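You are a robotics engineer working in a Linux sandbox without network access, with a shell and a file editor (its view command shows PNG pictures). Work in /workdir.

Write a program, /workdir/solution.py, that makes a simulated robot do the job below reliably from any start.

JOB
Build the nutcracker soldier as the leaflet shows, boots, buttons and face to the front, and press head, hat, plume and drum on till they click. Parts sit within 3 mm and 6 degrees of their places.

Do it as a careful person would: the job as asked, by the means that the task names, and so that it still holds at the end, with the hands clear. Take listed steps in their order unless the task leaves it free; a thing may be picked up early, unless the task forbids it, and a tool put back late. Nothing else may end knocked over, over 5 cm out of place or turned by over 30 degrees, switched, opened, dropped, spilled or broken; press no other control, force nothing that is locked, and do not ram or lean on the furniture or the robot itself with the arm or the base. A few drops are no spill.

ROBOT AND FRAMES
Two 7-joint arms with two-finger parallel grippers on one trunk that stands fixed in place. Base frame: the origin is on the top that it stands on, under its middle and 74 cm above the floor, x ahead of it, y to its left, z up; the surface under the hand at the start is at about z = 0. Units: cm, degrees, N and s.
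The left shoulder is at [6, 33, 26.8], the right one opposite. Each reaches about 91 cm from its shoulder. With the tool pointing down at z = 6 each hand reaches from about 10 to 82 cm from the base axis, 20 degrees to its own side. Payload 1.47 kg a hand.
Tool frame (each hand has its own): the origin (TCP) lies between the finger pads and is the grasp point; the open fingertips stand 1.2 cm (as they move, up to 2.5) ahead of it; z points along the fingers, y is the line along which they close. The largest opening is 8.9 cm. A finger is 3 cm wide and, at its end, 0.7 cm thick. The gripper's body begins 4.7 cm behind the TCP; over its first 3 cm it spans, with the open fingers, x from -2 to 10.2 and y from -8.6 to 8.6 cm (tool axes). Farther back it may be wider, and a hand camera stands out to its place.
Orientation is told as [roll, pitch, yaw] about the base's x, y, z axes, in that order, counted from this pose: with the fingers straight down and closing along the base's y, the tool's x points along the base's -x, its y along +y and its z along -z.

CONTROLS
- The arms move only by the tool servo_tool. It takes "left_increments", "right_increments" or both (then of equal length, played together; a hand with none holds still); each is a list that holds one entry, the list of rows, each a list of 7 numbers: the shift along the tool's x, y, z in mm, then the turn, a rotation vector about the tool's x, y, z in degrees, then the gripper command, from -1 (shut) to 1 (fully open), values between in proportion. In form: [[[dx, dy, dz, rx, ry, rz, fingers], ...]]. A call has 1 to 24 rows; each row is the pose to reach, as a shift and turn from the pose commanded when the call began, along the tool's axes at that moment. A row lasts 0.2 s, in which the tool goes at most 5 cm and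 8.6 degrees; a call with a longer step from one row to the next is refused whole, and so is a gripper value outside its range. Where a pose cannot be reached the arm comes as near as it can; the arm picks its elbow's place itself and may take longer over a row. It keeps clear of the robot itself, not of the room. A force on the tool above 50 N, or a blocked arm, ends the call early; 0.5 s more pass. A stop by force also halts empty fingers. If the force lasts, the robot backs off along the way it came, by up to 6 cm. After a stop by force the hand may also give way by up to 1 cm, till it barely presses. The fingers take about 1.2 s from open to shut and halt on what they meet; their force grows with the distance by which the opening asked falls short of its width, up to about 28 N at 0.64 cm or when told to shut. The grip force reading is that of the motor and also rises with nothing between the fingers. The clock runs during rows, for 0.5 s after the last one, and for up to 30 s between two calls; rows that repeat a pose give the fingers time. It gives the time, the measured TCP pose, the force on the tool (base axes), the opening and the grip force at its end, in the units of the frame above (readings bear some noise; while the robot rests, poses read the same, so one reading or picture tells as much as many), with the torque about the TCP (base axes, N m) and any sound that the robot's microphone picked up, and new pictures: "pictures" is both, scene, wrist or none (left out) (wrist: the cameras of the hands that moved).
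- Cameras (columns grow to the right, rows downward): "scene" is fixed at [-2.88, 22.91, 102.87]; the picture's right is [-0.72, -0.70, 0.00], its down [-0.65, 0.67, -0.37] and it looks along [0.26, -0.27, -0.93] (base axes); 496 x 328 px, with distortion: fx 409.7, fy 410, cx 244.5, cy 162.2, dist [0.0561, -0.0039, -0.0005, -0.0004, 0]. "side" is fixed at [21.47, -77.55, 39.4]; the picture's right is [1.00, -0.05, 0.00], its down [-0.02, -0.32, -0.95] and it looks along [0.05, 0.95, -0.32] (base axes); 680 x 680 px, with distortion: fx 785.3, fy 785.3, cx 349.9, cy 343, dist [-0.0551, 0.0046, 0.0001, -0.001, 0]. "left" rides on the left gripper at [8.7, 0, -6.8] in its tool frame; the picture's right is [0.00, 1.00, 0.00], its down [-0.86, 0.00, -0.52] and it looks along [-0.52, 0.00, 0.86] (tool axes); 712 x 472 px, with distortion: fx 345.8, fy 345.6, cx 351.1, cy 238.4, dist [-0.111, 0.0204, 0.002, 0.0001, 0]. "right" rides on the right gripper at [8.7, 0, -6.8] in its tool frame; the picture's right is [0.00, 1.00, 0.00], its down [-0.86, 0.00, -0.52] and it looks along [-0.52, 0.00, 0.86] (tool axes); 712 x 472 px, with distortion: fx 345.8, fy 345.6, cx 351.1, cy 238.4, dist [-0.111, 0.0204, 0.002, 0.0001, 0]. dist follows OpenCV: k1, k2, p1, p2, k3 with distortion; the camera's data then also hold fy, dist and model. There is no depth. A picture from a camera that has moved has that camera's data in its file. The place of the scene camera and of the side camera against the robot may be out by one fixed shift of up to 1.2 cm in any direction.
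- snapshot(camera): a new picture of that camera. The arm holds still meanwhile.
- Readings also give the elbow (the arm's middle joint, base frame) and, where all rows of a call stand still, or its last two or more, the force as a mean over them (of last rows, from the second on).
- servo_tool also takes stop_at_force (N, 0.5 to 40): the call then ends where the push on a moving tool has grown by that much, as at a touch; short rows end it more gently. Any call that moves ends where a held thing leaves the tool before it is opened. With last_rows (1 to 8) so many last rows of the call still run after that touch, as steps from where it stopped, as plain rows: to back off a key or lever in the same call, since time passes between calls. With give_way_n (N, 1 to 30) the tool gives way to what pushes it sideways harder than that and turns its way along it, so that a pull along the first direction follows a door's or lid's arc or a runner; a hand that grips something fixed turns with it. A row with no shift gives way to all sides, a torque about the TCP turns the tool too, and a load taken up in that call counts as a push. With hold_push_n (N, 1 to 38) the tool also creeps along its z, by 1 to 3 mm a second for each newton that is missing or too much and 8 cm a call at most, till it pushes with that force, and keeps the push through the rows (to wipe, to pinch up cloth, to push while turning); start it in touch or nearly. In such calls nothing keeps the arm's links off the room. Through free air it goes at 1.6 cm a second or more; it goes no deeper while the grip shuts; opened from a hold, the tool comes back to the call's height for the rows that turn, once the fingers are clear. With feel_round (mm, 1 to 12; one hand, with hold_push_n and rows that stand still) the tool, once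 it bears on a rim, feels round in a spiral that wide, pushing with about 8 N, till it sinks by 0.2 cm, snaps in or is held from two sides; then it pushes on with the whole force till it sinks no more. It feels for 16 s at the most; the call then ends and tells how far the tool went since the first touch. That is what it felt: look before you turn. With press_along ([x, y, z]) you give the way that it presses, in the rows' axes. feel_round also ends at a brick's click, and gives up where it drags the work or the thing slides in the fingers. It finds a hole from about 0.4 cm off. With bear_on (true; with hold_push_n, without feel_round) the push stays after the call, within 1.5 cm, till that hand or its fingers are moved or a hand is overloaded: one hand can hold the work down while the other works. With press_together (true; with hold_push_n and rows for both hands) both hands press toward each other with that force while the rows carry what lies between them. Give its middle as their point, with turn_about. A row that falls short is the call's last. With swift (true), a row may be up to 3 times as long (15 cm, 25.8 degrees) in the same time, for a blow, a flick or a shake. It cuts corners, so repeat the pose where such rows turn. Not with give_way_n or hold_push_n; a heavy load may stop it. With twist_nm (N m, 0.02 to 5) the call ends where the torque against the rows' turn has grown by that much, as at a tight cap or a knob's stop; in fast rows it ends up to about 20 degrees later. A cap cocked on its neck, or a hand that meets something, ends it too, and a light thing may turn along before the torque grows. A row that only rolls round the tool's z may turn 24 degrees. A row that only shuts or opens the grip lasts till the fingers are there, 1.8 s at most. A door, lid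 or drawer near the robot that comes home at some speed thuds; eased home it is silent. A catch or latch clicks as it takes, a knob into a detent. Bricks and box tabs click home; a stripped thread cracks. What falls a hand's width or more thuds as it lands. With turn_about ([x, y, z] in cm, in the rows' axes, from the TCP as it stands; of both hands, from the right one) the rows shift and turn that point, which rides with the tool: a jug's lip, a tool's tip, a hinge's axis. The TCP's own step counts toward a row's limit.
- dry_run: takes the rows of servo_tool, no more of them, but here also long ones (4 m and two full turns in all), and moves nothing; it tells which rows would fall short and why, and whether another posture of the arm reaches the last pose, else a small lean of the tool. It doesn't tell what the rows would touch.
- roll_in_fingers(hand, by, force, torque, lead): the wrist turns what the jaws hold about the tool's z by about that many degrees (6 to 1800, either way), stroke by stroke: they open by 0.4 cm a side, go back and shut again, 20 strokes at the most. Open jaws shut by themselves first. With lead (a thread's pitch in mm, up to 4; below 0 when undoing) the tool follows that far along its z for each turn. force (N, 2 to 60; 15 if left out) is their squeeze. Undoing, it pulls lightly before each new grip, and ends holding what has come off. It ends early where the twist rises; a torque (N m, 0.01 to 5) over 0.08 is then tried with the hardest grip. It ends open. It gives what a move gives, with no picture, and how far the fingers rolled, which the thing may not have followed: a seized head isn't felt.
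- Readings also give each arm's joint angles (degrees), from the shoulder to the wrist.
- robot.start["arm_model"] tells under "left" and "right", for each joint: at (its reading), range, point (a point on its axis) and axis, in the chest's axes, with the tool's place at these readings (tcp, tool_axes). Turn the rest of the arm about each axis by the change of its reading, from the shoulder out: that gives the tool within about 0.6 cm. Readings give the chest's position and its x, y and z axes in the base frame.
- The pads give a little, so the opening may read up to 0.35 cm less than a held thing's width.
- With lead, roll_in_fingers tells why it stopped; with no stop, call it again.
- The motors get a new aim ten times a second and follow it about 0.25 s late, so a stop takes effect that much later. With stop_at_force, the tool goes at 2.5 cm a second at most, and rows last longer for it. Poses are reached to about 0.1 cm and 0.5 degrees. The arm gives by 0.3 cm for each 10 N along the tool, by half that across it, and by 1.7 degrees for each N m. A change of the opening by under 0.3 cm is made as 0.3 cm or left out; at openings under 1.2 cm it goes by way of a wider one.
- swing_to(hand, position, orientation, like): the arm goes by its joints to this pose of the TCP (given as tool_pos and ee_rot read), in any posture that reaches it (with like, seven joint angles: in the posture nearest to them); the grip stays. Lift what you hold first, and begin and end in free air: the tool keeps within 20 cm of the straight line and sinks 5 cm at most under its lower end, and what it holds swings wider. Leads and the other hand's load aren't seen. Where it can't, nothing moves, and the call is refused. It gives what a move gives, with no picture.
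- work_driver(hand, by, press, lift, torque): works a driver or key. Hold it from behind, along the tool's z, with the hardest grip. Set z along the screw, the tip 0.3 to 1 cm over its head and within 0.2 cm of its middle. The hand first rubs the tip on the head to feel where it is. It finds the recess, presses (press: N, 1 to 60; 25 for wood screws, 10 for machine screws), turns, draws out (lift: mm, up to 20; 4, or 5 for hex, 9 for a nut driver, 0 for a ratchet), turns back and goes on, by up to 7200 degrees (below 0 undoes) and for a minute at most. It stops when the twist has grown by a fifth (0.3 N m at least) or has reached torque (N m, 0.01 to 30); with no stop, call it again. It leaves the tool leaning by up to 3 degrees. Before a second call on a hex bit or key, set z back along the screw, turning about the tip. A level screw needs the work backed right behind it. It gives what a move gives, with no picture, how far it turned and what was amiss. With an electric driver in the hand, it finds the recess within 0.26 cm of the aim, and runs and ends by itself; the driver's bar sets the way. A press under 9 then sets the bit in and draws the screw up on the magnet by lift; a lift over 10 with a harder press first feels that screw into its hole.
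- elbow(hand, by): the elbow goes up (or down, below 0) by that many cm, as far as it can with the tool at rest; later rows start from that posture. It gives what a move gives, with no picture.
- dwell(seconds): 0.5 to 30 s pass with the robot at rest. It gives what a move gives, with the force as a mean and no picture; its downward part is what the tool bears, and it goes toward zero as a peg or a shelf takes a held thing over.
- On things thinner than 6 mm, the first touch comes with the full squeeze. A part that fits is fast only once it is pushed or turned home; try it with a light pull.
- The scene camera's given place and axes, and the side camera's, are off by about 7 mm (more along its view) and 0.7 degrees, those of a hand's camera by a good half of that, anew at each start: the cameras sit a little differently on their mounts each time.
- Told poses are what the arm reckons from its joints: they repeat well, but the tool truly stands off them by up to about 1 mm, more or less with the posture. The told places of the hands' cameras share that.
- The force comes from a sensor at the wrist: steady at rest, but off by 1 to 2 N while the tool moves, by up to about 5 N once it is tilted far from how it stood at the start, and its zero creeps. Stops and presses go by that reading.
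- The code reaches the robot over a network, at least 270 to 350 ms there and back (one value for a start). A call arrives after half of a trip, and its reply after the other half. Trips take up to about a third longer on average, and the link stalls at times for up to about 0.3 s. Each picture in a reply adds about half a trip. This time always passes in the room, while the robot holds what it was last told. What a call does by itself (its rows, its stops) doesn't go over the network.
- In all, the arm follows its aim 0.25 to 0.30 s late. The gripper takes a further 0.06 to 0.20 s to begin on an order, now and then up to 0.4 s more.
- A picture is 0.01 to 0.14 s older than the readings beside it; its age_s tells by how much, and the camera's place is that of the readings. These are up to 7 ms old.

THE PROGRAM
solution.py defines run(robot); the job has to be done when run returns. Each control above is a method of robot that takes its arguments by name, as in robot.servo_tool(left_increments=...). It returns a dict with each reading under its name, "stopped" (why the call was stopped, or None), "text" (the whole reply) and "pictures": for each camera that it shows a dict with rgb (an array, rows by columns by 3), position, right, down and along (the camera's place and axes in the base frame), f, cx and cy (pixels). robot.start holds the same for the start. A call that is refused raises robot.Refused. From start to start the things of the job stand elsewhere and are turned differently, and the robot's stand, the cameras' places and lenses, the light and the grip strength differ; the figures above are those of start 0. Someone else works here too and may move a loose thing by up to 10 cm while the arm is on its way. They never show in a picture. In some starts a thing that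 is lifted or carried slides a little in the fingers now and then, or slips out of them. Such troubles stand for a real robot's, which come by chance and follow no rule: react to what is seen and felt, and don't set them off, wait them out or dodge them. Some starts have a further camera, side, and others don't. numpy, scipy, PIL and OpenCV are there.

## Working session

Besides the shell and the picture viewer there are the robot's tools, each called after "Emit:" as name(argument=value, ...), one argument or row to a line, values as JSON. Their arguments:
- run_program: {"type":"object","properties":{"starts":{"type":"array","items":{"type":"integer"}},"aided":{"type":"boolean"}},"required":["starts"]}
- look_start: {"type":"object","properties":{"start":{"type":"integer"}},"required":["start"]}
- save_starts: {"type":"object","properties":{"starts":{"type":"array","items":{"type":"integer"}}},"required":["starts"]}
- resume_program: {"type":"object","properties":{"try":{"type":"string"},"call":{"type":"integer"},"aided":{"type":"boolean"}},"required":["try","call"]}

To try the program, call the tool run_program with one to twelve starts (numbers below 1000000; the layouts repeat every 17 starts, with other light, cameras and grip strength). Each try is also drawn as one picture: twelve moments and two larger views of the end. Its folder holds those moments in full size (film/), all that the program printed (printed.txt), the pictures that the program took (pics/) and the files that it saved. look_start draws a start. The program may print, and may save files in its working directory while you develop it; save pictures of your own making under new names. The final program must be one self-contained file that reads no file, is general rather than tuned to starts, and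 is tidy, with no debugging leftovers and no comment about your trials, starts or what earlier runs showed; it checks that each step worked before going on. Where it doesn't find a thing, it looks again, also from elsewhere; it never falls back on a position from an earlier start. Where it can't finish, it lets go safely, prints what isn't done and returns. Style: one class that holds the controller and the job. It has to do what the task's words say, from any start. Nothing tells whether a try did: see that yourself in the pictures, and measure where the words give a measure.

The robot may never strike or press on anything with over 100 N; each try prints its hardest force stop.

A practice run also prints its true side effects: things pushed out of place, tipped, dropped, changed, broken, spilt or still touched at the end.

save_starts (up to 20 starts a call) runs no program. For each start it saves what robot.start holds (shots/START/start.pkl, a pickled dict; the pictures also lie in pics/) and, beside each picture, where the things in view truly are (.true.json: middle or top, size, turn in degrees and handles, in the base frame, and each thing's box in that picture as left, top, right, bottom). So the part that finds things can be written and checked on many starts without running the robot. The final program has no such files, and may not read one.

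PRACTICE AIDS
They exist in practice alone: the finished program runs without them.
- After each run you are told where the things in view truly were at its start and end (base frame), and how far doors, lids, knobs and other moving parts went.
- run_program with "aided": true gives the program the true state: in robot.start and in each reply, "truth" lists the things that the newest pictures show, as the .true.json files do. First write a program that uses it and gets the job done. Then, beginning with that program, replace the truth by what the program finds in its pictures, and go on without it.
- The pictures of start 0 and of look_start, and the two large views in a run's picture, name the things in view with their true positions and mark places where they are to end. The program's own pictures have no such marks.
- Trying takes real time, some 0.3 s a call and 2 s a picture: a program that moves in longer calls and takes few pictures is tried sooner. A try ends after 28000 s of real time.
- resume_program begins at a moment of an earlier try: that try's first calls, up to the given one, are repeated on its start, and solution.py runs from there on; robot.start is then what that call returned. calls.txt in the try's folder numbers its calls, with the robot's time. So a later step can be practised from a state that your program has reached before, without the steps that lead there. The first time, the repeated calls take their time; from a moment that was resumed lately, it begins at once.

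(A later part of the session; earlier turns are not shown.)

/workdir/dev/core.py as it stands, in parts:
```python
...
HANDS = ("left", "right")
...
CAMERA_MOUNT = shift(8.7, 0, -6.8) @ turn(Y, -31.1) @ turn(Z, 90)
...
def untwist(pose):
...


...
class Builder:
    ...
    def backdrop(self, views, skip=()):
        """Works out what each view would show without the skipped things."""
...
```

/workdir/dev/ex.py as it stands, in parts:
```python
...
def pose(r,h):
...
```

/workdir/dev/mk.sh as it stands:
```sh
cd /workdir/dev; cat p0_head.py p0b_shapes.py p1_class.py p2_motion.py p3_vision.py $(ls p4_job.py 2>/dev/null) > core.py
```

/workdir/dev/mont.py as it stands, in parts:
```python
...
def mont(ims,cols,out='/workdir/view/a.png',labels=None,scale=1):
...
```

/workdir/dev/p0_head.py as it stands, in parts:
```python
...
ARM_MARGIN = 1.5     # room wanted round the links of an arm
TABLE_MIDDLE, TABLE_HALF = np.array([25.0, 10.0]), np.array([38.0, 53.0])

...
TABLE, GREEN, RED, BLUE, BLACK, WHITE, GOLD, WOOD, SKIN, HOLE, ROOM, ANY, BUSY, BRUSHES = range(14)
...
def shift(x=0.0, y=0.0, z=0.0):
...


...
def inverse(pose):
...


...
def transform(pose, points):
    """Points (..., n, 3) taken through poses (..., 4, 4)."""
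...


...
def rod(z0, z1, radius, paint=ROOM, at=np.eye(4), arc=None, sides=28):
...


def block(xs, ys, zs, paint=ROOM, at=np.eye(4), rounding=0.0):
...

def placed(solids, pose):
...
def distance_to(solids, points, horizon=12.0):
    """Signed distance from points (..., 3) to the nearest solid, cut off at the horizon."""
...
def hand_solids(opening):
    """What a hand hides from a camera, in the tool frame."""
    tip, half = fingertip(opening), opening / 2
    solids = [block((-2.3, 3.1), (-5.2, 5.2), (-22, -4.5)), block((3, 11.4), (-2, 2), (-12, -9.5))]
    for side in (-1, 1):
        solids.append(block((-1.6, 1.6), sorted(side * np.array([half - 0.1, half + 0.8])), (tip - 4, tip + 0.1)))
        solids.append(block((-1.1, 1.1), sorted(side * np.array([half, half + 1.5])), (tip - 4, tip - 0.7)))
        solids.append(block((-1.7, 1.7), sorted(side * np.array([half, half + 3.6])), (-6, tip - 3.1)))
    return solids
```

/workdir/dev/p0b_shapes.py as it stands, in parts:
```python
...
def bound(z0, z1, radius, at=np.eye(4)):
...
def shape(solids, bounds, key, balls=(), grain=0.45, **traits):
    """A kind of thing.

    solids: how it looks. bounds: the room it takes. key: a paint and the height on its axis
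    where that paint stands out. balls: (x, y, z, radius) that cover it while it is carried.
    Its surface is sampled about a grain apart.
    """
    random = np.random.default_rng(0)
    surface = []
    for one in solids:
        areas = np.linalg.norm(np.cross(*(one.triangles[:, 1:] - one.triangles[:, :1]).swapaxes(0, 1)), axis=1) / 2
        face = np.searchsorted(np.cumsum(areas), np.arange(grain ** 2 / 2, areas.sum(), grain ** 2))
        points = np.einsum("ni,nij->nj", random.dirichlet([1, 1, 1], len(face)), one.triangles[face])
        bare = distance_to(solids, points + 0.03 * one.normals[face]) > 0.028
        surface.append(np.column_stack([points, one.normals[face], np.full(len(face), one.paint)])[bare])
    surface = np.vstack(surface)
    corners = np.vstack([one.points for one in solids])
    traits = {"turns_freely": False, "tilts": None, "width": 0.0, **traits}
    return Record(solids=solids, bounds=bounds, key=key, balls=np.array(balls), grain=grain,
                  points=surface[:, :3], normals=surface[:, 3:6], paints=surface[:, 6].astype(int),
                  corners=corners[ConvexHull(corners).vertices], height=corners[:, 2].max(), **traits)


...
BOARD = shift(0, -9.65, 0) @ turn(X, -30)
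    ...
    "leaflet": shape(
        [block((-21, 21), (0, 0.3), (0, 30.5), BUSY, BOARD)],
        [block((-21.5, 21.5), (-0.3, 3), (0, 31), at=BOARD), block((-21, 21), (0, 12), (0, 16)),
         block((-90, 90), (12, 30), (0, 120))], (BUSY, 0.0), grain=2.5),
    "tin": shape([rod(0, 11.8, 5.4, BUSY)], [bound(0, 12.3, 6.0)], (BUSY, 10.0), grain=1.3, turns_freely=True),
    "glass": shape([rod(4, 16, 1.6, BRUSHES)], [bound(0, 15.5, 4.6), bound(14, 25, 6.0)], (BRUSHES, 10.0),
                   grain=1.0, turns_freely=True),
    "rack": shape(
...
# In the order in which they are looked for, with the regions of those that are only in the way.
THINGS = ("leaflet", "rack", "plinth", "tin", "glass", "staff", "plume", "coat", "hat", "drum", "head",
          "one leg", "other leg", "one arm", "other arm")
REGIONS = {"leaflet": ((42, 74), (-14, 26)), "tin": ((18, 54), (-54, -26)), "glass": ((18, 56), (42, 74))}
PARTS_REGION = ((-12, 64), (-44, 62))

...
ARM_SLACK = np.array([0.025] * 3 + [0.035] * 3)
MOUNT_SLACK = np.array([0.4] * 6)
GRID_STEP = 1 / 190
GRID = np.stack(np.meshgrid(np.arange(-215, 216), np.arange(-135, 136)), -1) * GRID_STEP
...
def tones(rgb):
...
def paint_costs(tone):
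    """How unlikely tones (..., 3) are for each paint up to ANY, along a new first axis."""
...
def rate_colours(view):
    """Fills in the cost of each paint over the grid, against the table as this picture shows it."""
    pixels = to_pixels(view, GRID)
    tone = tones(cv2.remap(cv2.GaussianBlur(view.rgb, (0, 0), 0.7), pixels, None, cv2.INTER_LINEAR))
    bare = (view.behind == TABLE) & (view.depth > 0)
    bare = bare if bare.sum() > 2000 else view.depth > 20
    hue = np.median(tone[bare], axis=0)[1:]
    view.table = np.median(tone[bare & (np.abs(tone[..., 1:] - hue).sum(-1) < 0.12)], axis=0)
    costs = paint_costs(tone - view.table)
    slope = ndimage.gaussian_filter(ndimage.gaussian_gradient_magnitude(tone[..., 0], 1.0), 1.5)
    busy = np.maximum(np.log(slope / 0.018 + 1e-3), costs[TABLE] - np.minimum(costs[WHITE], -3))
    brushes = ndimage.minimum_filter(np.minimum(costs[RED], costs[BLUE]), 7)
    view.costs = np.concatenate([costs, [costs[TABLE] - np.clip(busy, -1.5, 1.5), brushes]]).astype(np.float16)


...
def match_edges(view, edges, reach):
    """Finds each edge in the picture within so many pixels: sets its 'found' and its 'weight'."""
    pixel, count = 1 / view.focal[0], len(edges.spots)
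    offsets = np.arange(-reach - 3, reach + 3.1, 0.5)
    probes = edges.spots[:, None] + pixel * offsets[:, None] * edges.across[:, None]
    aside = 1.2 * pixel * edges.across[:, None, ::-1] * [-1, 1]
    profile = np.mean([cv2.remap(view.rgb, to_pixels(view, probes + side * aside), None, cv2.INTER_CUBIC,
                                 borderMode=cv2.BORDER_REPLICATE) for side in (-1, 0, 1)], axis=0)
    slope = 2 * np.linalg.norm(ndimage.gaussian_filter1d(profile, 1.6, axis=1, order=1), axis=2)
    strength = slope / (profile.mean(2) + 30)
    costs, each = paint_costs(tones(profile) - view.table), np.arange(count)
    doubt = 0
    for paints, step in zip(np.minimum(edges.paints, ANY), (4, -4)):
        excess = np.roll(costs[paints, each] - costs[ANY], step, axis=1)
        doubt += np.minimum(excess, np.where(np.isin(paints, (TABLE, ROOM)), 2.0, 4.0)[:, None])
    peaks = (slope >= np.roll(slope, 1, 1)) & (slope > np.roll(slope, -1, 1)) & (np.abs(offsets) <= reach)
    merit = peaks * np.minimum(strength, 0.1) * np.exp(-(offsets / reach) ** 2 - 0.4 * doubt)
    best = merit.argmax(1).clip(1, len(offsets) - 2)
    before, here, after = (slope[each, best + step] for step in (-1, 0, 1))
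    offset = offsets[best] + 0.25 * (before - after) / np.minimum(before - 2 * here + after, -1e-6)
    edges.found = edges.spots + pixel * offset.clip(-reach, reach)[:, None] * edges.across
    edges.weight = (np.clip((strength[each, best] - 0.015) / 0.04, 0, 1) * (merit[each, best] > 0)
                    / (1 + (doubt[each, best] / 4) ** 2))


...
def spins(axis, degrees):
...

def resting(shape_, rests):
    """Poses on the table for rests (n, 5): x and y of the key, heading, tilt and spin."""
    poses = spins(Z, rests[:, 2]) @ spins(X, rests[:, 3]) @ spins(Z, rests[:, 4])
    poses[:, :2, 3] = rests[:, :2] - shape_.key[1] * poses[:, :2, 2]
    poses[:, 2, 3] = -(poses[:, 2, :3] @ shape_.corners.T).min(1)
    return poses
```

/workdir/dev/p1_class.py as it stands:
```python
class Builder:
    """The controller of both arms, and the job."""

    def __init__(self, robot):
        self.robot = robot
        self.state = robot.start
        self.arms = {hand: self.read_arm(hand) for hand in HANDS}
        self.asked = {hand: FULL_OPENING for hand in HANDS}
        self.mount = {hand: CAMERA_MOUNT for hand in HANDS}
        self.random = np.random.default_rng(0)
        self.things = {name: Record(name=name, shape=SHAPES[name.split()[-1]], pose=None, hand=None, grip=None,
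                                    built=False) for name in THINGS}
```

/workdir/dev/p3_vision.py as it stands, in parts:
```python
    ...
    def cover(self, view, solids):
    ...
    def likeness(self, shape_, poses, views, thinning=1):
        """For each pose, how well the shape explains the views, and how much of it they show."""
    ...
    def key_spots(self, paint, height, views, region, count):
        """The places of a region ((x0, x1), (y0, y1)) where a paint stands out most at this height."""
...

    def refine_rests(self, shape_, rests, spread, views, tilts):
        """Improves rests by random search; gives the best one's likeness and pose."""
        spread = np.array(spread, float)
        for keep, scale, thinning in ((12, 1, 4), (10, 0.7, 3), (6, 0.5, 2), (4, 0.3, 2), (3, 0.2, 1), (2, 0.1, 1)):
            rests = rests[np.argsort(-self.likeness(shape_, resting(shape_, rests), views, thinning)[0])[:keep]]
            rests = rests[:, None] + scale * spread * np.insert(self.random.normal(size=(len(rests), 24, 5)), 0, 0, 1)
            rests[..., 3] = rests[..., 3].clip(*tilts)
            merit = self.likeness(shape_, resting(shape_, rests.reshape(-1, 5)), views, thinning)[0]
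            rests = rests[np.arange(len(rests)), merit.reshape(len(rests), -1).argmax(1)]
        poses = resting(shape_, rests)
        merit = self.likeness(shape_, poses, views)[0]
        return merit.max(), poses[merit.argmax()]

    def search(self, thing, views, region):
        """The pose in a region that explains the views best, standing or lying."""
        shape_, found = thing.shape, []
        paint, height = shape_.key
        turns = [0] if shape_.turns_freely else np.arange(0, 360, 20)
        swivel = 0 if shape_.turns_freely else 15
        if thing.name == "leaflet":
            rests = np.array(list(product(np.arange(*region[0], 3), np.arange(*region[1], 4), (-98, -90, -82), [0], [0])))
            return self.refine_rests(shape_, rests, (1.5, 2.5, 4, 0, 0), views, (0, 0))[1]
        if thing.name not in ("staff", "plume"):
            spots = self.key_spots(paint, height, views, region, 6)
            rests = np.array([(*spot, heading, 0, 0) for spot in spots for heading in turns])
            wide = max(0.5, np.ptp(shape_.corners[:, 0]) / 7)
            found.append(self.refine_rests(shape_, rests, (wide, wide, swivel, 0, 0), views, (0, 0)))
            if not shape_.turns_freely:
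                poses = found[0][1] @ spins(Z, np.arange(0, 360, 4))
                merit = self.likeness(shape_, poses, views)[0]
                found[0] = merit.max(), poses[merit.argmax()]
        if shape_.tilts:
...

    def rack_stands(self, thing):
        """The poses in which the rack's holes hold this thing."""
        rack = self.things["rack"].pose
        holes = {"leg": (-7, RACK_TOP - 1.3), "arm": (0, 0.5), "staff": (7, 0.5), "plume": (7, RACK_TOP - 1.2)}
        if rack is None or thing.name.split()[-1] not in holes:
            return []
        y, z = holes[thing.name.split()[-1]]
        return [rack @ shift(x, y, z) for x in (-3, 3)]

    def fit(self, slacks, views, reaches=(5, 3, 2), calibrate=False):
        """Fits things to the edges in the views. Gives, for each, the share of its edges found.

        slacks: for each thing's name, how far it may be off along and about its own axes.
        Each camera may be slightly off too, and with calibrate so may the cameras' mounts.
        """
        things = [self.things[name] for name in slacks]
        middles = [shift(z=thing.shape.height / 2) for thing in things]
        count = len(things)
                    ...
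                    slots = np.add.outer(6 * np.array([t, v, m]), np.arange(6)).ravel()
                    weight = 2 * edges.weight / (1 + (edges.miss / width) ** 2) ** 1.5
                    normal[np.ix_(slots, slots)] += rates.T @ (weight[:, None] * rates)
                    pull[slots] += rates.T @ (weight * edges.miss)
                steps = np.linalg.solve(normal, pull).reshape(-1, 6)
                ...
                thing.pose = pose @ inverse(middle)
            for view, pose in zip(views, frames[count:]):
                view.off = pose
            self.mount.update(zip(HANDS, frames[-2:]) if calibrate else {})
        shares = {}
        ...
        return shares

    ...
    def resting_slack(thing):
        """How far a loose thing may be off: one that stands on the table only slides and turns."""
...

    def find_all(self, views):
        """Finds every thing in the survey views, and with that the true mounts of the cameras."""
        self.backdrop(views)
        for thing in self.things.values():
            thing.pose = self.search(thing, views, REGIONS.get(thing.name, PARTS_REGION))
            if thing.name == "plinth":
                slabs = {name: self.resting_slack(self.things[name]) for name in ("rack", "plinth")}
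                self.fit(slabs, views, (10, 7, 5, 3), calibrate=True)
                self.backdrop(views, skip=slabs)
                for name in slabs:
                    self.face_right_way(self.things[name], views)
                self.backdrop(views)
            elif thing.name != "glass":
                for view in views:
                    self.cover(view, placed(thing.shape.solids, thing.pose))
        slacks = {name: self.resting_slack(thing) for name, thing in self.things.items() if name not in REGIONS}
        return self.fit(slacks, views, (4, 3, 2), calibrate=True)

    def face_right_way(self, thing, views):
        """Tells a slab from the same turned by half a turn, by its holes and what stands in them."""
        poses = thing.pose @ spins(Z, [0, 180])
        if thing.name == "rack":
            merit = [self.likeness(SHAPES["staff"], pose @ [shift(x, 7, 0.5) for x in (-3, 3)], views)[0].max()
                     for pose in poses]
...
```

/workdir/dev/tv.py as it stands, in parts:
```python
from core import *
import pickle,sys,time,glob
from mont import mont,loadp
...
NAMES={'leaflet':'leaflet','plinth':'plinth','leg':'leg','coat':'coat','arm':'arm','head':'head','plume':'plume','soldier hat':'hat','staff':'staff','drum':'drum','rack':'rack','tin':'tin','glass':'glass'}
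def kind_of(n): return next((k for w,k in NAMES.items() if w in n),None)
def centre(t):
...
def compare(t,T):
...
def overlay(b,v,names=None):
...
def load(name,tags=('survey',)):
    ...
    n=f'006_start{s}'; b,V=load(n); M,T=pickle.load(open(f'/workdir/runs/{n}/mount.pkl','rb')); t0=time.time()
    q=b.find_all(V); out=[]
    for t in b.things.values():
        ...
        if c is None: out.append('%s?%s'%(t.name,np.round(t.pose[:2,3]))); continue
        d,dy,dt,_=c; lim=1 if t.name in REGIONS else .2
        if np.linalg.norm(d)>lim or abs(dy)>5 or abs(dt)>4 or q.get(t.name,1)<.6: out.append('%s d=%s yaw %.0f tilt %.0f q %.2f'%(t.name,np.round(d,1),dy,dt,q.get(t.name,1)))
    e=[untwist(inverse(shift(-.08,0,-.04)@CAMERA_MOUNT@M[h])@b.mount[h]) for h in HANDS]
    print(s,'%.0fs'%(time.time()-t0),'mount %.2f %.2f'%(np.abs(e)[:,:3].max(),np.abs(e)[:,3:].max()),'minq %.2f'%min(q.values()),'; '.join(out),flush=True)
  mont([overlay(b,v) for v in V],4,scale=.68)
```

View /workdir/view/a.png

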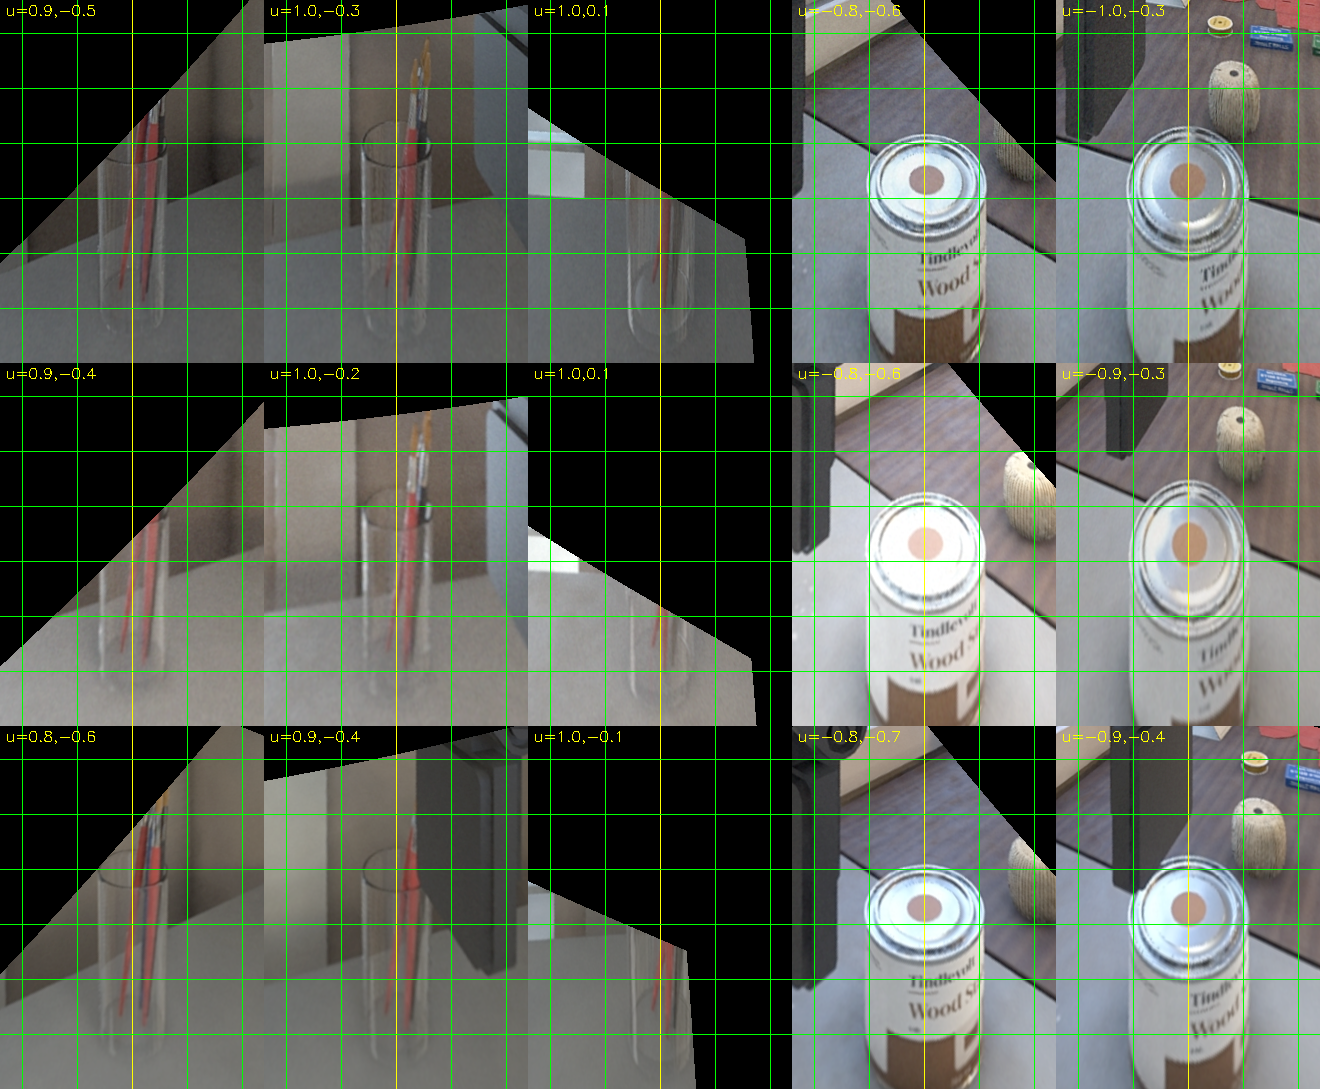

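```bash
cd /workdir/dev; export OMP_NUM_THREADS=1 OPENBLAS_NUM_THREADS=1; python - <<'E'
import re
def sub(f,a,b,n=1):
    s=open(f).read(); assert a in s,(f,a); open(f,'w').write(s.replace(a,b,n))
sub('p0_head.py',"np.array([25.0, 10.0]), np.array([38.0, 53.0])","np.array([27.0, 8.0]), np.array([33.0, 48.0])")
sub('p0_head.py',"""block((-1.6, 1.6), sorted(side * np.array([half - 0.1, half + 0.8])), (tip - 4, tip + 0.1))""","""block((-1.7, 1.7), sorted(side * np.array([half - 0.15, half + 0.9])), (tip - 4, tip + 0.2))""")
sub('p0b_shapes.py','''        [block((-21, 21), (0, 0.3), (0, 30.5), BUSY, BOARD)],''','''        [block((-21, 21), (0, 0.3), (0.3, 30.5), ANY, BOARD)] + [
            block(across, (-0.02, 0.1), up, paint, BOARD) for across, up, paint in (
                ((12.5, 19.7), (4.1, 9.5), GREEN), ((5, 11), (2.2, 3.6), GREEN), ((-19, -13), (18.6, 20.4), GREEN),
                ((6.5, 9.7), (6.6, 9.1), RED), ((-0.8, 1.2), (21.4, 23.6), RED), ((7.2, 9), (10.7, 12.3), BLACK),
                ((-17.4, -15.1), (6.2, 8.4), BLACK), ((-14.7, -12.6), (11.8, 14), BLACK))],''')
sub('p0b_shapes.py',"(BUSY, 0.0), grain=2.5),","(GREEN, 0.0), grain=0.7),")
sub('p0b_shapes.py','''        bare = distance_to(solids, points + 0.03 * one.normals[face]) > 0.028
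''','''        bare = (distance_to(solids, points + 0.03 * one.normals[face]) > 0.028) & (one.paint != ANY)
''')
sub('p0b_shapes.py','''shape([rod(4, 16, 1.6, BRUSHES)], [bound(0, 15.5, 4.6), bound(14, 25, 6.0)], (BRUSHES, 10.0),
                   grain=1.0, turns_freely=True),''','''shape([rod(2, 17, 0.9, BRUSHES), rod(17, 23, 0.9, BUSY)], [bound(0, 25, 7.0)], (BRUSHES, 10.0),
                   grain=0.6, turns_freely=True),''')
sub('p0b_shapes.py','''THINGS = ("leaflet", "rack", "plinth", "tin",''','''THINGS = ("plinth", "rack", "leaflet", "tin",''')
sub('p0b_shapes.py',"PARTS_REGION = ((-12, 64), (-44, 62))","PARTS_REGION = ((-6, 62), (-42, 58))")
sub('p0b_shapes.py','''    busy = np.maximum(np.log(slope / 0.018 + 1e-3), costs[TABLE] - np.minimum(costs[WHITE], -3))
    brushes = ndimage.minimum_filter(np.minimum(costs[RED], costs[BLUE]), 7)
    view.costs = np.concatenate([costs, [costs[TABLE] - np.clip(busy, -1.5, 1.5), brushes]]).astype(np.float16)''',
'''    reddening = ndimage.white_tophat(ndimage.gaussian_filter(tone[..., 1], 1.0), 15)
    patterns = np.clip([np.log(slope / 0.022 + 1e-3), (reddening - 0.05) / 0.06], -1.0, 2.0)
    view.costs = np.concatenate([costs, np.take_along_axis(costs, view.behind[None], 0) - patterns]).astype(np.float16)''')
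sub('p3_vision.py','''            rests = np.array(list(product(np.arange(*region[0], 3), np.arange(*region[1], 4), (-98, -90, -82), [0], [0])))
            return self.refine_rests(shape_, rests, (1.5, 2.5, 4, 0, 0), views, (0, 0))[1]''','''            rests = np.array(list(product(*(np.arange(*span, 1.5) for span in region), range(-105, -70, 6), [0], [0])))
            return self.refine_rests(shape_, rests, (0.7, 0.7, 3, 0, 0), views, (0, 0))[1]''')
sub('p3_vision.py','''            if thing.name == "plinth":
                slabs = {name: self.resting_slack(self.things[name]) for name in ("rack", "plinth")}
                self.fit(slabs, views, (10, 7, 5, 3), calibrate=True)
''','''            if thing.name == "leaflet":
                slabs = {name: self.resting_slack(self.things[name]) for name in ("rack", "plinth")}
                self.fit(slabs, views, (10, 7, 5, 3), calibrate=True)
                self.fit({"leaflet": self.resting_slack(thing)}, views, (8, 5, 3))
''')
sub('tv.py',"def kind_of(n): return next((k for w,k in NAMES.items() if w in n),None)","def kind_of(n): return next((k for w,k in NAMES.items() if w in n and 'twine' not in n),None)")
sub('tv.py',"    q=b.find_all(V); out=[]","    T=[t for t in T if 'glass' not in t['name']]; T+=[dict(name='glass',centre=np.add(t['centre'],[3.3,99.1,0]),yaw=0,tilt=0) for t in T if 'wood sta' in t['name']]\n    q=b.find_all(V); out=[]")
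sub('tv.py',"lim=1 if t.name in REGIONS else .2","lim={'glass':3,'tin':1,'leaflet':.5}.get(t.name,.2)")
E
sh mk.sh; (python tv.py 0 1 3 5 6 8 2>&1 | grep -v -i -e warn -e "return (" > /tmp/a.txt & python tv.py 9 10 11 12 13 14 2>&1 | grep -v -i -e warn -e "return (" > /tmp/b.txt; wait); cat /tmp/a.txt /tmp/b.txt
```

```text
0 6s mount 0.06 0.04 minq 0.16 plume d=[ 0.1  0.1 -0.1] yaw 0 tilt 4 q 0.87; coat d=[-0.   0.  -0.1] yaw -70 tilt 0 q 0.85; hat d=[29.  64.7  0. ] yaw 0 tilt 0 q 0.16; one leg d=[0.4 0.1 0.2] yaw 9 tilt 0 q 0.83
1 6s mount 0.46 0.33 minq 0.00 plume d=[-12.3 -53.7  -2.3] yaw 0 tilt 70 q 0.00; coat d=[-0.   0.  -0.1] yaw -35 tilt 0 q 0.88
3 6s mount 0.10 0.11 minq 0.57 tin d=[-1.4 -0.8  0. ] yaw 0 tilt 0 q 1.00; glass d=[1.1 3.5 0. ] yaw 0 tilt 0 q 1.00; plume d=[  1.5 -11.   -2.1] yaw 0 tilt 79 q 0.57; coat d=[-0. -0. -0.] yaw -19 tilt 0 q 0.92
5 6s mount 0.05 0.04 minq 0.71 coat d=[-0.  -0.1 -0. ] yaw -44 tilt 0 q 0.84; other leg d=[-0.4 -0.2  0. ] yaw -50 tilt 0 q 0.88
6 6s mount 0.63 0.21 minq 0.31 head d=[-14.9  37.4   0. ] yaw -46 tilt -1 q 0.31; other leg d=[ 0.1 -1.   1.1] yaw 14 tilt -17 q 0.52
8 6s mount 0.29 0.35 minq 0.00 plume d=[-11.8 -50.1  -2.3] yaw 0 tilt 70 q 0.00; one leg d=[-0.6  0.5 -0.5] yaw -180 tilt -0 q 0.71; other leg d=[-0.  -0.   0.1] yaw -42 tilt -0 q 0.81
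9 6s mount 0.19 0.19 minq 0.00 plume d=[-17.4 -51.4  -2.4] yaw 0 tilt 78 q 0.00; head d=[-0.   0.   0.1] yaw -4 tilt -1 q 0.52; other leg d=[0.4 0.1 0. ] yaw -6 tilt 0 q 0.85
10 6s mount 0.10 0.07 minq 0.00 plume d=[  0.1 -55.4  -2.3] yaw 0 tilt 70 q 0.00; coat d=[-0.  -0.1 -0. ] yaw 16 tilt 0 q 0.88; one leg d=[0.8 0.5 0. ] yaw 133 tilt 0 q 0.78; other leg d=[ 0.6 -0.1  0.8] yaw 160 tilt 0 q 0.88
11 6s mount 0.27 0.27 minq 0.00 plume d=[-17.  -55.4  -2.3] yaw 0 tilt 72 q 0.00; one leg d=[-0.2  0.1  1. ] yaw -178 tilt 0 q 0.83
12 6s mount 0.06 0.04 minq 0.00 plume d=[-17.2 -51.1  -2.3] yaw 0 tilt 70 q 0.00
13 6s mount 0.66 0.81 minq 0.00 plume d=[-11.8 -56.5  -2.3] yaw 0 tilt 65 q 0.00; coat d=[ 0.1 -0.  -0. ] yaw -117 tilt 0 q 0.85; other leg d=[22.2  7.2 -1.6] yaw 23 tilt 37 q 0.05
14 6s mount 0.17 0.18 minq 0.00 tin d=[-1.4 -0.9  0. ] yaw 0 tilt 0 q 1.00; glass d=[-1.4 -3.   0. ] yaw 0 tilt 0 q 1.00; plume d=[ -6.1 -54.3  -2.3] yaw 0 tilt 76 q 0.00; one leg d=[-0.3 -0.   0.1] yaw 5 tilt -1 q 0.78
```

```bash
cd /workdir/dev; export OMP_NUM_THREADS=1 OPENBLAS_NUM_THREADS=1; cat > t13.py <<'E'
from tv import *
import warnings; warnings.simplefilter('ignore')
np.set_printoptions(precision=2,suppress=True,linewidth=170)
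for s in sys.argv[1:]:
    n=f'006_start{s}'; b,V=load(n); M,T=pickle.load(open(f'/workdir/runs/{n}/mount.pkl','rb'))
    ref={h:shift(-.08,0,-.04)@CAMERA_MOUNT@M[h] for h in HANDS}
    f0=b.fit
    def fit(sl,v,r=(5,3,2),calibrate=False):
        q=f0(sl,v,r,calibrate)
        if calibrate: print(s,len(sl),*[untwist(inverse(ref[h])@b.mount[h]) for h in HANDS],'plinth',compare(b.things['plinth'],T)[0],'%.2f'%q['plinth'])
        return q
    b.fit=fit; print(s,'ini',*[untwist(inverse(ref[h])@b.mount[h]) for h in HANDS])
    b.find_all(V)
mont([overlay(b,v) for v in V],3,scale=.7)
E
python t13.py 8 11 1 6 13
```

```text
8 ini [-0.16 -0.3  -0.04  0.5   0.13  0.06] [-0.06 -0.21  0.79  0.11 -0.02 -0.38]
8 2 [ 0.11  0.23  0.17  0.27 -0.1   0.13] [ 0.3   0.14 -0.21  0.19 -0.27  0.04] plinth [-0.04 -0.07 -0.05] 0.99
8 12 [ 0.19  0.29  0.18  0.35 -0.21  0.14] [ 0.26  0.13 -0.21  0.17 -0.25  0.04] plinth [-0.05 -0.06 -0.05] 0.98
11 ini [-0.22 -0.19  0.14 -0.19  0.14 -0.14] [-0.15  0.11 -0.2  -0.13 -0.12 -0.11]
11 2 [ 0.26 -0.17 -0.13 -0.24 -0.21 -0.2 ] [ 0.25 -0.11 -0.13 -0.11 -0.24 -0.03] plinth [-0.   -0.12 -0.05] 0.98
11 12 [ 0.27 -0.2  -0.11 -0.27 -0.24 -0.14] [ 0.24 -0.03 -0.15 -0.06 -0.23 -0.04] plinth [-0.02 -0.09 -0.05] 0.98
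1 ini [-0.24  0.02  0.18  0.19 -0.14  0.06] [ 0.07 -0.05 -0.43  0.23 -0.17  0.02]
1 2 [-0.02  0.05  0.02  0.07  0.01  0.02] [ 0.25 -0.04  0.44 -0.13 -0.33 -0.06] plinth [ 0.01 -0.06 -0.05] 0.99
1 12 [ 0.01  0.01  0.    0.02 -0.04  0.03] [ 0.24 -0.06  0.46 -0.16 -0.33 -0.07] plinth [ 0.01 -0.05 -0.05] 0.99
6 ini [-0.25 -0.22  0.36 -0.16 -0.08 -0.2 ] [ 0.19 -0.18 -0.5   0.   -0.3   0.34]
6 2 [ 0.01  0.04 -0.02  0.04 -0.03 -0.01] [ 0.04  0.2   0.63  0.03 -0.1  -0.19] plinth [-0.02  0.01 -0.05] 0.97
6 12 [-0.    0.   -0.02  0.   -0.03  0.02] [ 0.01  0.25  0.63  0.07 -0.09 -0.21] plinth [-0.02  0.02 -0.05] 0.97
13 ini [-0.07 -0.33  0.3  -0.13  0.48 -0.05] [-0.11 -0.02  0.08 -0.53  0.26  0.27]
13 2 [ 0.03 -0.04 -0.03 -0.06 -0.04  0.04] [ 0.06 -0.66 -0.27 -0.8  -0.07 -0.02] plinth [-0.02  0.02 -0.05] 0.82
13 12 [-0.02 -0.03 -0.03 -0.05  0.01  0.06] [ 0.07 -0.66 -0.25 -0.81 -0.08 -0.04] plinth [-0.03  0.03 -0.05] 0.95
```

View /workdir/view/a.png

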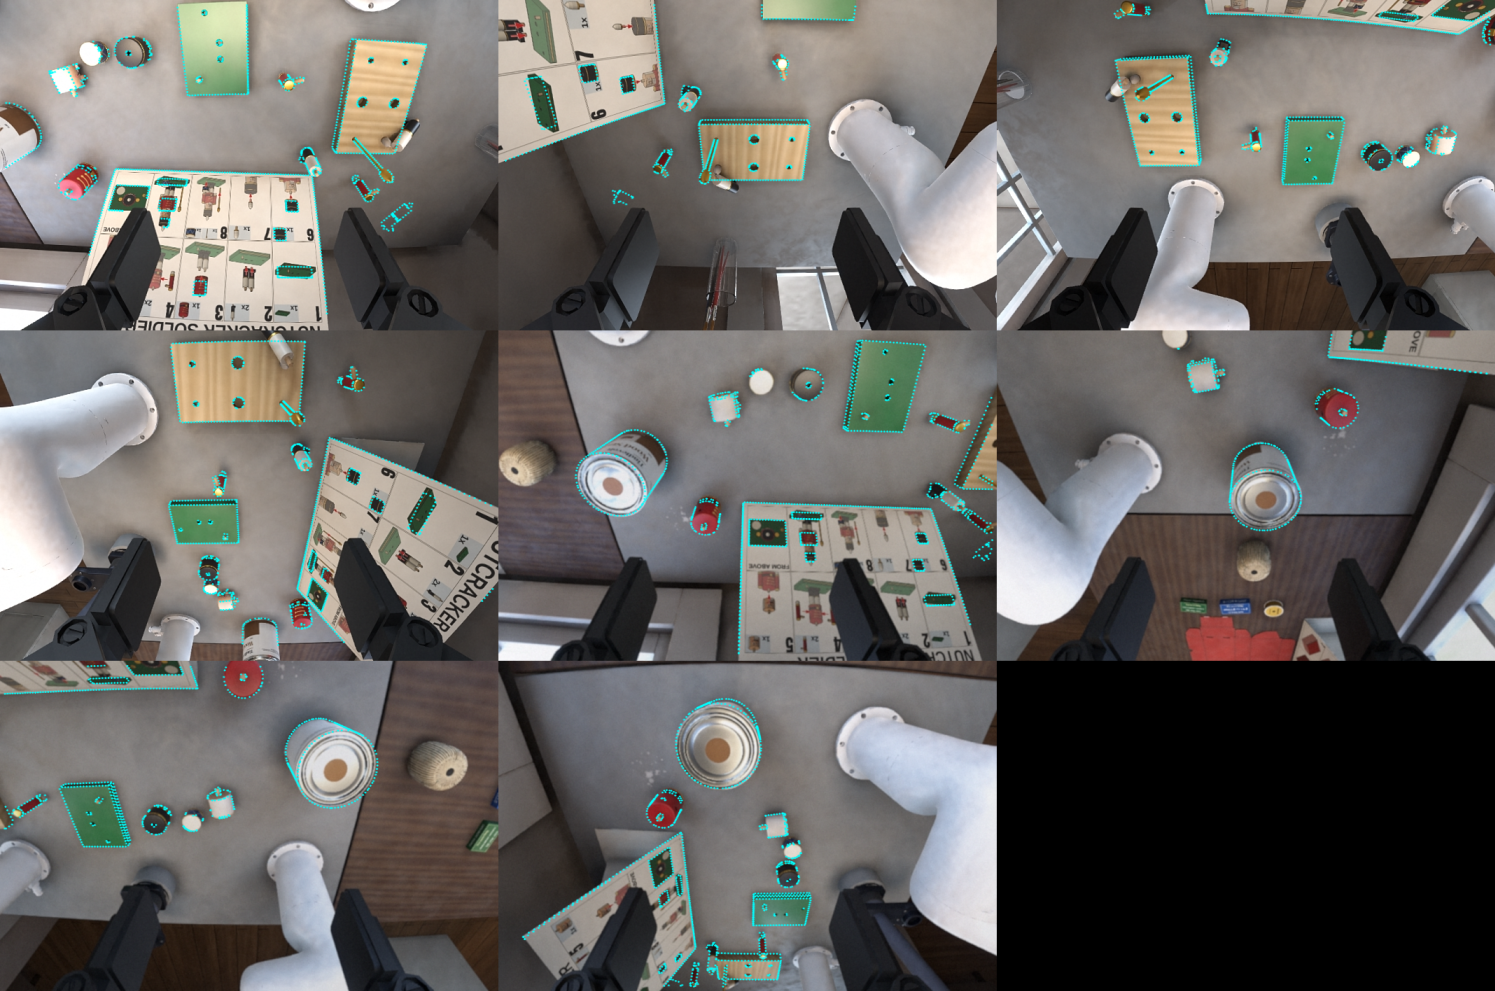

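```bash
cd /workdir/dev; export OMP_NUM_THREADS=1 OPENBLAS_NUM_THREADS=1; cat > t13.py <<'E'
from tv import *
import warnings; warnings.simplefilter('ignore')
np.set_printoptions(precision=2,suppress=True,linewidth=170)
for s in sys.argv[1:]:
    n=f'006_start{s}'; b,A=load(n,('survey','plinth')); V=A[:8]; M,T=pickle.load(open(f'/workdir/runs/{n}/mount.pkl','rb'))
    ref={h:shift(-.08,0,-.04)@CAMERA_MOUNT@M[h] for h in HANDS}
    def rep(tag,q): print(s,tag,*[untwist(inverse(CAMERA_MOUNT)@b.mount[h]) for h in HANDS],'plinth',compare(b.things['plinth'],T)[0],'%.2f %.2f'%(q['plinth'],np.median(list(q.values()))),'off %.3f'%np.std([untwist(v.off) for v in A]))
    print(s,'ref ',*[untwist(inverse(CAMERA_MOUNT)@ref[h]) for h in HANDS])
    q=b.find_all(V); rep('surv',q)
    sl={k:b.resting_slack(b.things[k]) for k in q if q[k]>.7}
    b.backdrop(A); rep('+cls',b.fit(sl,A,(8,5,3,2),True))
E
python t13.py 8 11 1 6 13
```

```text
8 ref  [ 0.16  0.3   0.04 -0.5  -0.13 -0.06] [ 0.05  0.21 -0.79 -0.11  0.02  0.38]
8 surv [ 0.36  0.59  0.22 -0.15 -0.34  0.08] [ 0.31  0.34 -0.99  0.07 -0.23  0.43] plinth [-0.05 -0.06 -0.05] 0.98 0.82 off 0.015
8 +cls [ 0.31  0.59  0.19 -0.15 -0.32  0.11] [ 0.26  0.28 -0.99  0.01 -0.16  0.43] plinth [-0.04 -0.04 -0.06] 0.97 0.86 off 0.029
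11 ref  [ 0.22  0.19 -0.14  0.19 -0.14  0.14] [ 0.15 -0.11  0.19  0.13  0.12  0.11]
11 surv [ 0.49 -0.01 -0.25 -0.08 -0.38  0.  ] [ 0.39 -0.14  0.05  0.06 -0.11  0.07] plinth [-0.02 -0.09 -0.05] 0.98 0.88 off 0.025
11 +cls [ 0.45 -0.03 -0.25 -0.1  -0.35 -0.  ] [ 0.34 -0.18  0.02  0.05 -0.07  0.  ] plinth [-0.01 -0.05 -0.06] 0.95 0.90 off 0.037
1 ref  [ 0.24 -0.02 -0.18 -0.19  0.14 -0.06] [-0.07  0.05  0.43 -0.23  0.17 -0.02]
1 surv [ 0.25 -0.01 -0.17 -0.16  0.1  -0.04] [ 0.17 -0.    0.88 -0.39 -0.16 -0.09] plinth [ 0.01 -0.05 -0.05] 0.99 0.88 off 0.010
1 +cls [ 0.24 -0.01 -0.16 -0.16  0.1  -0.03] [ 0.16 -0.02  0.9  -0.39 -0.14 -0.08] plinth [ 0.01 -0.04 -0.06] 0.97 0.91 off 0.019
6 ref  [ 0.25  0.22 -0.36  0.16  0.08  0.2 ] [-0.19  0.18  0.5  -0.    0.3  -0.34]
6 surv [ 0.24  0.22 -0.38  0.16  0.05  0.22] [-0.17  0.43  1.13  0.07  0.21 -0.55] plinth [-0.02  0.02 -0.05] 0.97 0.93 off 0.012
6 +cls [ 0.25  0.21 -0.37  0.15  0.04  0.21] [-0.19  0.4   1.14  0.03  0.23 -0.55] plinth [-0.01  0.   -0.06] 0.96 0.94 off 0.018
13 ref  [ 0.08  0.33 -0.3   0.13 -0.48  0.05] [ 0.11  0.02 -0.08  0.53 -0.26 -0.27]
13 surv [ 0.06  0.29 -0.33  0.08 -0.47  0.11] [ 0.18 -0.64 -0.33 -0.28 -0.34 -0.32] plinth [-0.03  0.03 -0.05] 0.95 0.85 off 0.013
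13 +cls [ 0.08  0.29 -0.32  0.08 -0.51  0.11] [ 0.15 -0.66 -0.3  -0.27 -0.3  -0.27] plinth [-0.03  0.04 -0.06] 0.90 0.89 off 0.020
```

```bash
cd /workdir/dev; export OMP_NUM_THREADS=1 OPENBLAS_NUM_THREADS=1; cat > ed.py <<'E'
def sub(f,a,b,n=1):
    s=open(f).read(); assert a in s,(f,a); open(f,'w').write(s.replace(a,b,n))
def between(f,a,b,new):
    s=open(f).read(); i=s.index(a); j=s.index(b,i) if b else len(s); open(f,'w').write(s[:i]+new+s[j:])
E
python - <<'E'
from ed import *
sub('p0b_shapes.py',"MOUNT_SLACK = np.array([0.4] * 6)","MOUNT_SLACK = np.array([0.35, 0.35, 0.6, 0.35, 0.35, 0.35])")
sub('p0b_shapes.py','''    view.table = np.median(tone[bare & (np.abs(tone[..., 1:] - hue).sum(-1) < 0.12)], axis=0)
''','''    bare &= np.abs(tone[..., 1:] - hue).sum(-1) < 0.15
    usual = np.median(tone[bare], axis=0)
    local, offset = np.zeros_like(tone[::4, ::4]), (tone - usual)[::4, ::4]
    for tolerance in (0.6, 0.3, 0.2):
        weight = bare[::4, ::4, None] * np.exp(-((offset - local)[..., :1] / tolerance) ** 2)
        local = (ndimage.gaussian_filter(weight * offset, (6, 6, 0))
                 / (ndimage.gaussian_filter(weight, (6, 6, 0)) + 0.03))
    view.table = usual + cv2.resize(local, tone.shape[1::-1])
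''')
sub('p0b_shapes.py',"    costs, each = paint_costs(tones(profile) - view.table), np.arange(count)",
"""    table = cv2.remap(view.table, ((edges.spots[:, None] - GRID[0, 0]) / GRID_STEP).astype(np.float32), None,
                      cv2.INTER_NEAREST, borderMode=cv2.BORDER_REPLICATE)
    costs, each = paint_costs(tones(profile) - table), np.arange(count)""")
between('p3_vision.py','    def refine_rests','    def rack_stands','''    def refine_rests(self, shape_, rests, spread, views):
        """Improves rests by random search; gives the poses of the best few that differ."""
        tilts = shape_.tilts if spread[3] else (0, 0)
        merit = self.likeness(shape_, resting(shape_, rests), views, 4)[0]
        for keep, scale, thinning in ((14, 1, 4), (10, 0.7, 3), (7, 0.45, 2), (5, 0.25, 1), (4, 0.12, 1)):
            rests = rests[distinct(shape_, resting(shape_, rests), merit, keep)]
            noise = np.insert(self.random.normal(size=(len(rests), 24, 5)), 0, 0, axis=1)
            rests = rests[:, None] + scale * noise * spread
            rests[..., 3] = rests[..., 3].clip(*tilts)
            merit = self.likeness(shape_, resting(shape_, rests.reshape(-1, 5)), views, thinning)[0]
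            merit = merit.reshape(len(rests), -1)
            rests, merit = rests[np.arange(len(rests)), merit.argmax(1)], merit.max(1)
        return resting(shape_, rests)

    def guesses(self, thing, views, region):
        """Likely poses of a thing in a region, standing, lying or in the rack, the best first."""
        shape_, poses = thing.shape, []
        paint, height = shape_.key
        turns, swivel = ([0], 0) if shape_.turns_freely else (np.arange(0, 360, 20), 15)
        if thing.name == "leaflet":
            rests = product(*(np.arange(*span, 1.5) for span in region), range(-105, -70, 6), [0], [0])
            poses += list(self.refine_rests(shape_, np.array(list(rests)), (0.7, 0.7, 3, 0, 0), views))
        elif thing.name not in ("staff", "plume"):
            spots = self.key_spots(paint, height, views, region, 6)
            rests = np.array([(*spot, heading, 0, 0) for spot in spots for heading in turns])
            wide = max(0.5, np.ptp(shape_.corners[:, 0]) / 7)
            poses += list(self.refine_rests(shape_, rests, (wide, wide, swivel, 0, 0), views))
        if shape_.tilts:
            spots = self.key_spots(paint, max(shape_.width / 2, 1.0), views, region, 6)
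            tilts = (65, 90, 110) if np.ptp(shape_.tilts) > 50 else (90,)
            rests = np.array([(*spot, heading, tilt, spin) for spot in spots for heading in range(0, 360, 20)
                              for tilt in tilts for spin in (0, 90, 180, 270)[:len(turns)]])
            poses += list(self.refine_rests(shape_, rests, (0.6, 0.6, 10, 6, 2 * swivel), views))
        poses = np.array(poses + [pose for stand in self.rack_stands(thing) for pose in stand @ spins(Z, turns)])
        merit = self.likeness(shape_, poses, views)[0]
        best = distinct(shape_, poses, merit, 4)
        return poses[best[merit[best] >= min(0.6 * merit.max(), merit.max())]]

    def choose(self, thing, poses, views):
        """Gives the thing that pose which, once fitted, agrees best in colours and edges."""
        results = []
        for thing.pose in poses:
            thing.share = self.fit({thing.name: self.resting_slack(thing)}, views, (4, 2), steady=True)[thing.name]
            merit, shown = self.likeness(thing.shape, thing.pose[None], views)
            results.append((merit[0] * thing.share, thing.pose, thing.share, merit[0] / (shown[0] + 1)))
        _, thing.pose, thing.share, thing.match = max(results, key=lambda result: result[0])

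''')
sub('p3_vision.py',"reaches=(5, 3, 2), calibrate=False):","reaches=(5, 3, 2), calibrate=False, steady=False):")
sub('p3_vision.py',"""            for view, pose in zip(views, frames[count:]):
                view.off = pose
""","""            for view, pose in zip(views, frames[count:]):
                view.off = view.off if steady else pose
""")
between('p3_vision.py','    def find_all','    def face_right_way','''    def find_all(self, views):
        """Finds every thing in the survey views, and with that the true mounts of the cameras."""
        self.backdrop(views)
        for thing in self.things.values():
            poses = self.guesses(thing, views, REGIONS.get(thing.name, PARTS_REGION))
            thing.pose = poses[0]
            if thing.name == "leaflet":
                slabs = {name: self.resting_slack(self.things[name]) for name in ("rack", "plinth")}
                self.fit(slabs, views, (10, 7, 5, 3), calibrate=True)
                self.fit({"leaflet": self.resting_slack(thing)}, views, (8, 5, 3))
                self.backdrop(views, skip=slabs)
                for name in slabs:
                    self.face_right_way(self.things[name], views)
                self.backdrop(views)
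            elif thing.name != "glass":
                if thing.shape.tilts:
                    self.choose(thing, poses, views)
                for view in views:
                    self.cover(view, placed(thing.shape.solids, thing.pose))
        slacks = {name: self.resting_slack(thing) for name, thing in self.things.items() if name not in REGIONS}
        return self.fit(slacks, views, (3, 2), calibrate=True)

''')
open('p0b_shapes.py','w').write(open('p0b_shapes.py').read() if 0 else '') if 0 else None
sub('p0b_shapes.py','''def resting(shape_''','''def distinct(shape_, poses, merit, count):
    """The indices of the best poses that differ clearly from each other."""
    marks = transform(poses, [(0, 0, 0), (0, 0, shape_.height), (0, 0 if shape_.turns_freely else -2, 0)])
    chosen, merit = [], np.array(merit, float)
    while len(chosen) < count and np.isfinite(merit).any():
        chosen.append(merit.argmax())
        merit[np.linalg.norm(marks - marks[chosen[-1]], axis=2).max(1) < 1.2] = -np.inf
    return np.array(chosen)


def resting(shape_''')
sub('tv.py',"    e=[untwist(inverse(shift(-.08,0,-.04)@CAMERA_MOUNT@M[h])@b.mount[h]) for h in HANDS]\n","")
sub('tv.py',"'mount %.2f %.2f'%(np.abs(e)[:,:3].max(),np.abs(e)[:,3:].max()),","'minmatch %.2f'%min(getattr(t,'match',9) for t in b.things.values()),")
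sub('tv.py',"import pickle,sys,time,glob","import pickle,sys,time,glob,warnings; warnings.simplefilter('ignore')")
sub('tv.py',"q %.2f'%(t.name,np.round(d,1),dy,dt,q.get(t.name,1)))","q %.2f m %.2f'%(t.name,np.round(d,1),dy,dt,q.get(t.name,1),getattr(t,'match',9)))")
sub('tv.py',"{'glass':3,'tin':1,","{'glass':4,'tin':2,")
E
cat > tva.sh <<'E'
export OMP_NUM_THREADS=1 OPENBLAS_NUM_THREADS=1
sh mk.sh; (python tv.py 0 1 3 5 6 8 > /tmp/a.txt 2>&1 & python tv.py 9 10 11 12 13 14 > /tmp/b.txt 2>&1 ; wait); cat /tmp/a.txt /tmp/b.txt
E
sh tva.sh
```

```text
0 7s minmatch 0.95 minq 0.00 plume d=[-1.  16.4 -2.3] yaw 0 tilt 95 q 0.00 m 1.60; coat d=[-0.  0. -0.] yaw -114 tilt 0 q 0.86 m 2.05
1 7s minmatch 1.24 minq 0.00 plume d=[-12.5 -54.5  -2.1] yaw 0 tilt 69 q 0.00 m 1.52; coat d=[-0.   0.  -0.1] yaw 58 tilt 0 q 0.90 m 2.26; one leg d=[0.1 1.  0. ] yaw -127 tilt 0 q 0.83 m 1.24; other leg d=[ 0.4 -0.   0.1] yaw 7 tilt 0 q 0.84 m 1.40
3 7s minmatch -0.80 minq 0.14 plume d=[  1.6 -10.9  -1.8] yaw 0 tilt 70 q 0.79 m 1.29; head d=[26.  53.4  1. ] yaw 164 tilt -2 q 0.14 m -0.80; other arm d=[1.4 0.4 0. ] yaw -109 tilt 0 q 0.86 m 1.42
5 7s minmatch 0.66 minq 0.71 plume d=[-0.   0.1  0. ] yaw 0 tilt 4 q 0.73 m 1.91; coat d=[-0.  -0.1 -0.1] yaw -27 tilt 0 q 0.84 m 2.04; one leg d=[-0.1  0.2  0.1] yaw 4 tilt -0 q 0.78 m 1.53
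6 7s minmatch 0.62 minq 0.00 plume d=[ -5.2 -51.7  -1.8] yaw 0 tilt 69 q 0.00 m 1.55; one leg d=[ 0.  -0.4  0.8] yaw -166 tilt -0 q 0.86 m 1.38; other leg d=[-0.9  0.3  0. ] yaw -138 tilt 0 q 0.81 m 0.62
8 7s minmatch 0.61 minq 0.67 plume d=[-23.4   4.8  -2. ] yaw 0 tilt 87 q 0.67 m 1.99; other leg d=[-0.  -0.   0.1] yaw -172 tilt -0 q 0.80 m 1.13
9 7s minmatch 1.03 minq 0.65 plume d=[-16.8 -49.5  -2.5] yaw 0 tilt 70 q 0.65 m 1.03; one leg d=[0.3 0.3 0. ] yaw -36 tilt 0 q 0.85 m 1.57
10 7s minmatch 0.60 minq 0.00 tin d=[-0.5 -3.5  0. ] yaw 0 tilt 0 q 1.00 m 9.00; plume d=[  0.1 -55.6  -2.4] yaw 0 tilt 71 q 0.00 m 1.45; coat d=[-0.  -0.1 -0. ] yaw 59 tilt 0 q 0.88 m 2.21; head d=[47.3  8.8  0.5] yaw -171 tilt -2 q 0.36 m 0.60; one leg d=[0.8 0.6 0. ] yaw 136 tilt 0 q 0.81 m 1.44
11 7s minmatch 1.19 minq 0.57 plume d=[-21.2 -11.6  -2.3] yaw 0 tilt 89 q 0.57 m 1.64; coat d=[-0.  -0.1 -0.1] yaw 47 tilt 0 q 0.87 m 2.04; one leg d=[0.1 0.2 1. ] yaw 176 tilt 0 q 0.85 m 1.22; other leg d=[ 0.1 -0.   0.2] yaw -179 tilt 0 q 0.82 m 1.62
12 7s minmatch 1.31 minq 0.00 plume d=[-16.7 -51.6  -2.4] yaw 0 tilt 70 q 0.00 m 1.31; coat d=[ 0.1  0.  -0.1] yaw 7 tilt 0 q 0.89 m 2.43
13 7s minmatch 0.37 minq 0.00 plume d=[-11.8 -56.7  -2.7] yaw 0 tilt 66 q 0.00 m 0.99; one leg d=[-0.   0.5  0. ] yaw 46 tilt 0 q 0.90 m 0.96; other leg d=[-0.3 -0.   0.2] yaw -23 tilt 0 q 0.90 m 1.04
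14 7s minmatch 1.22 minq 0.40 plume d=[ 17.3 -11.2  -2.1] yaw 0 tilt 77 q 0.40 m 1.84
```

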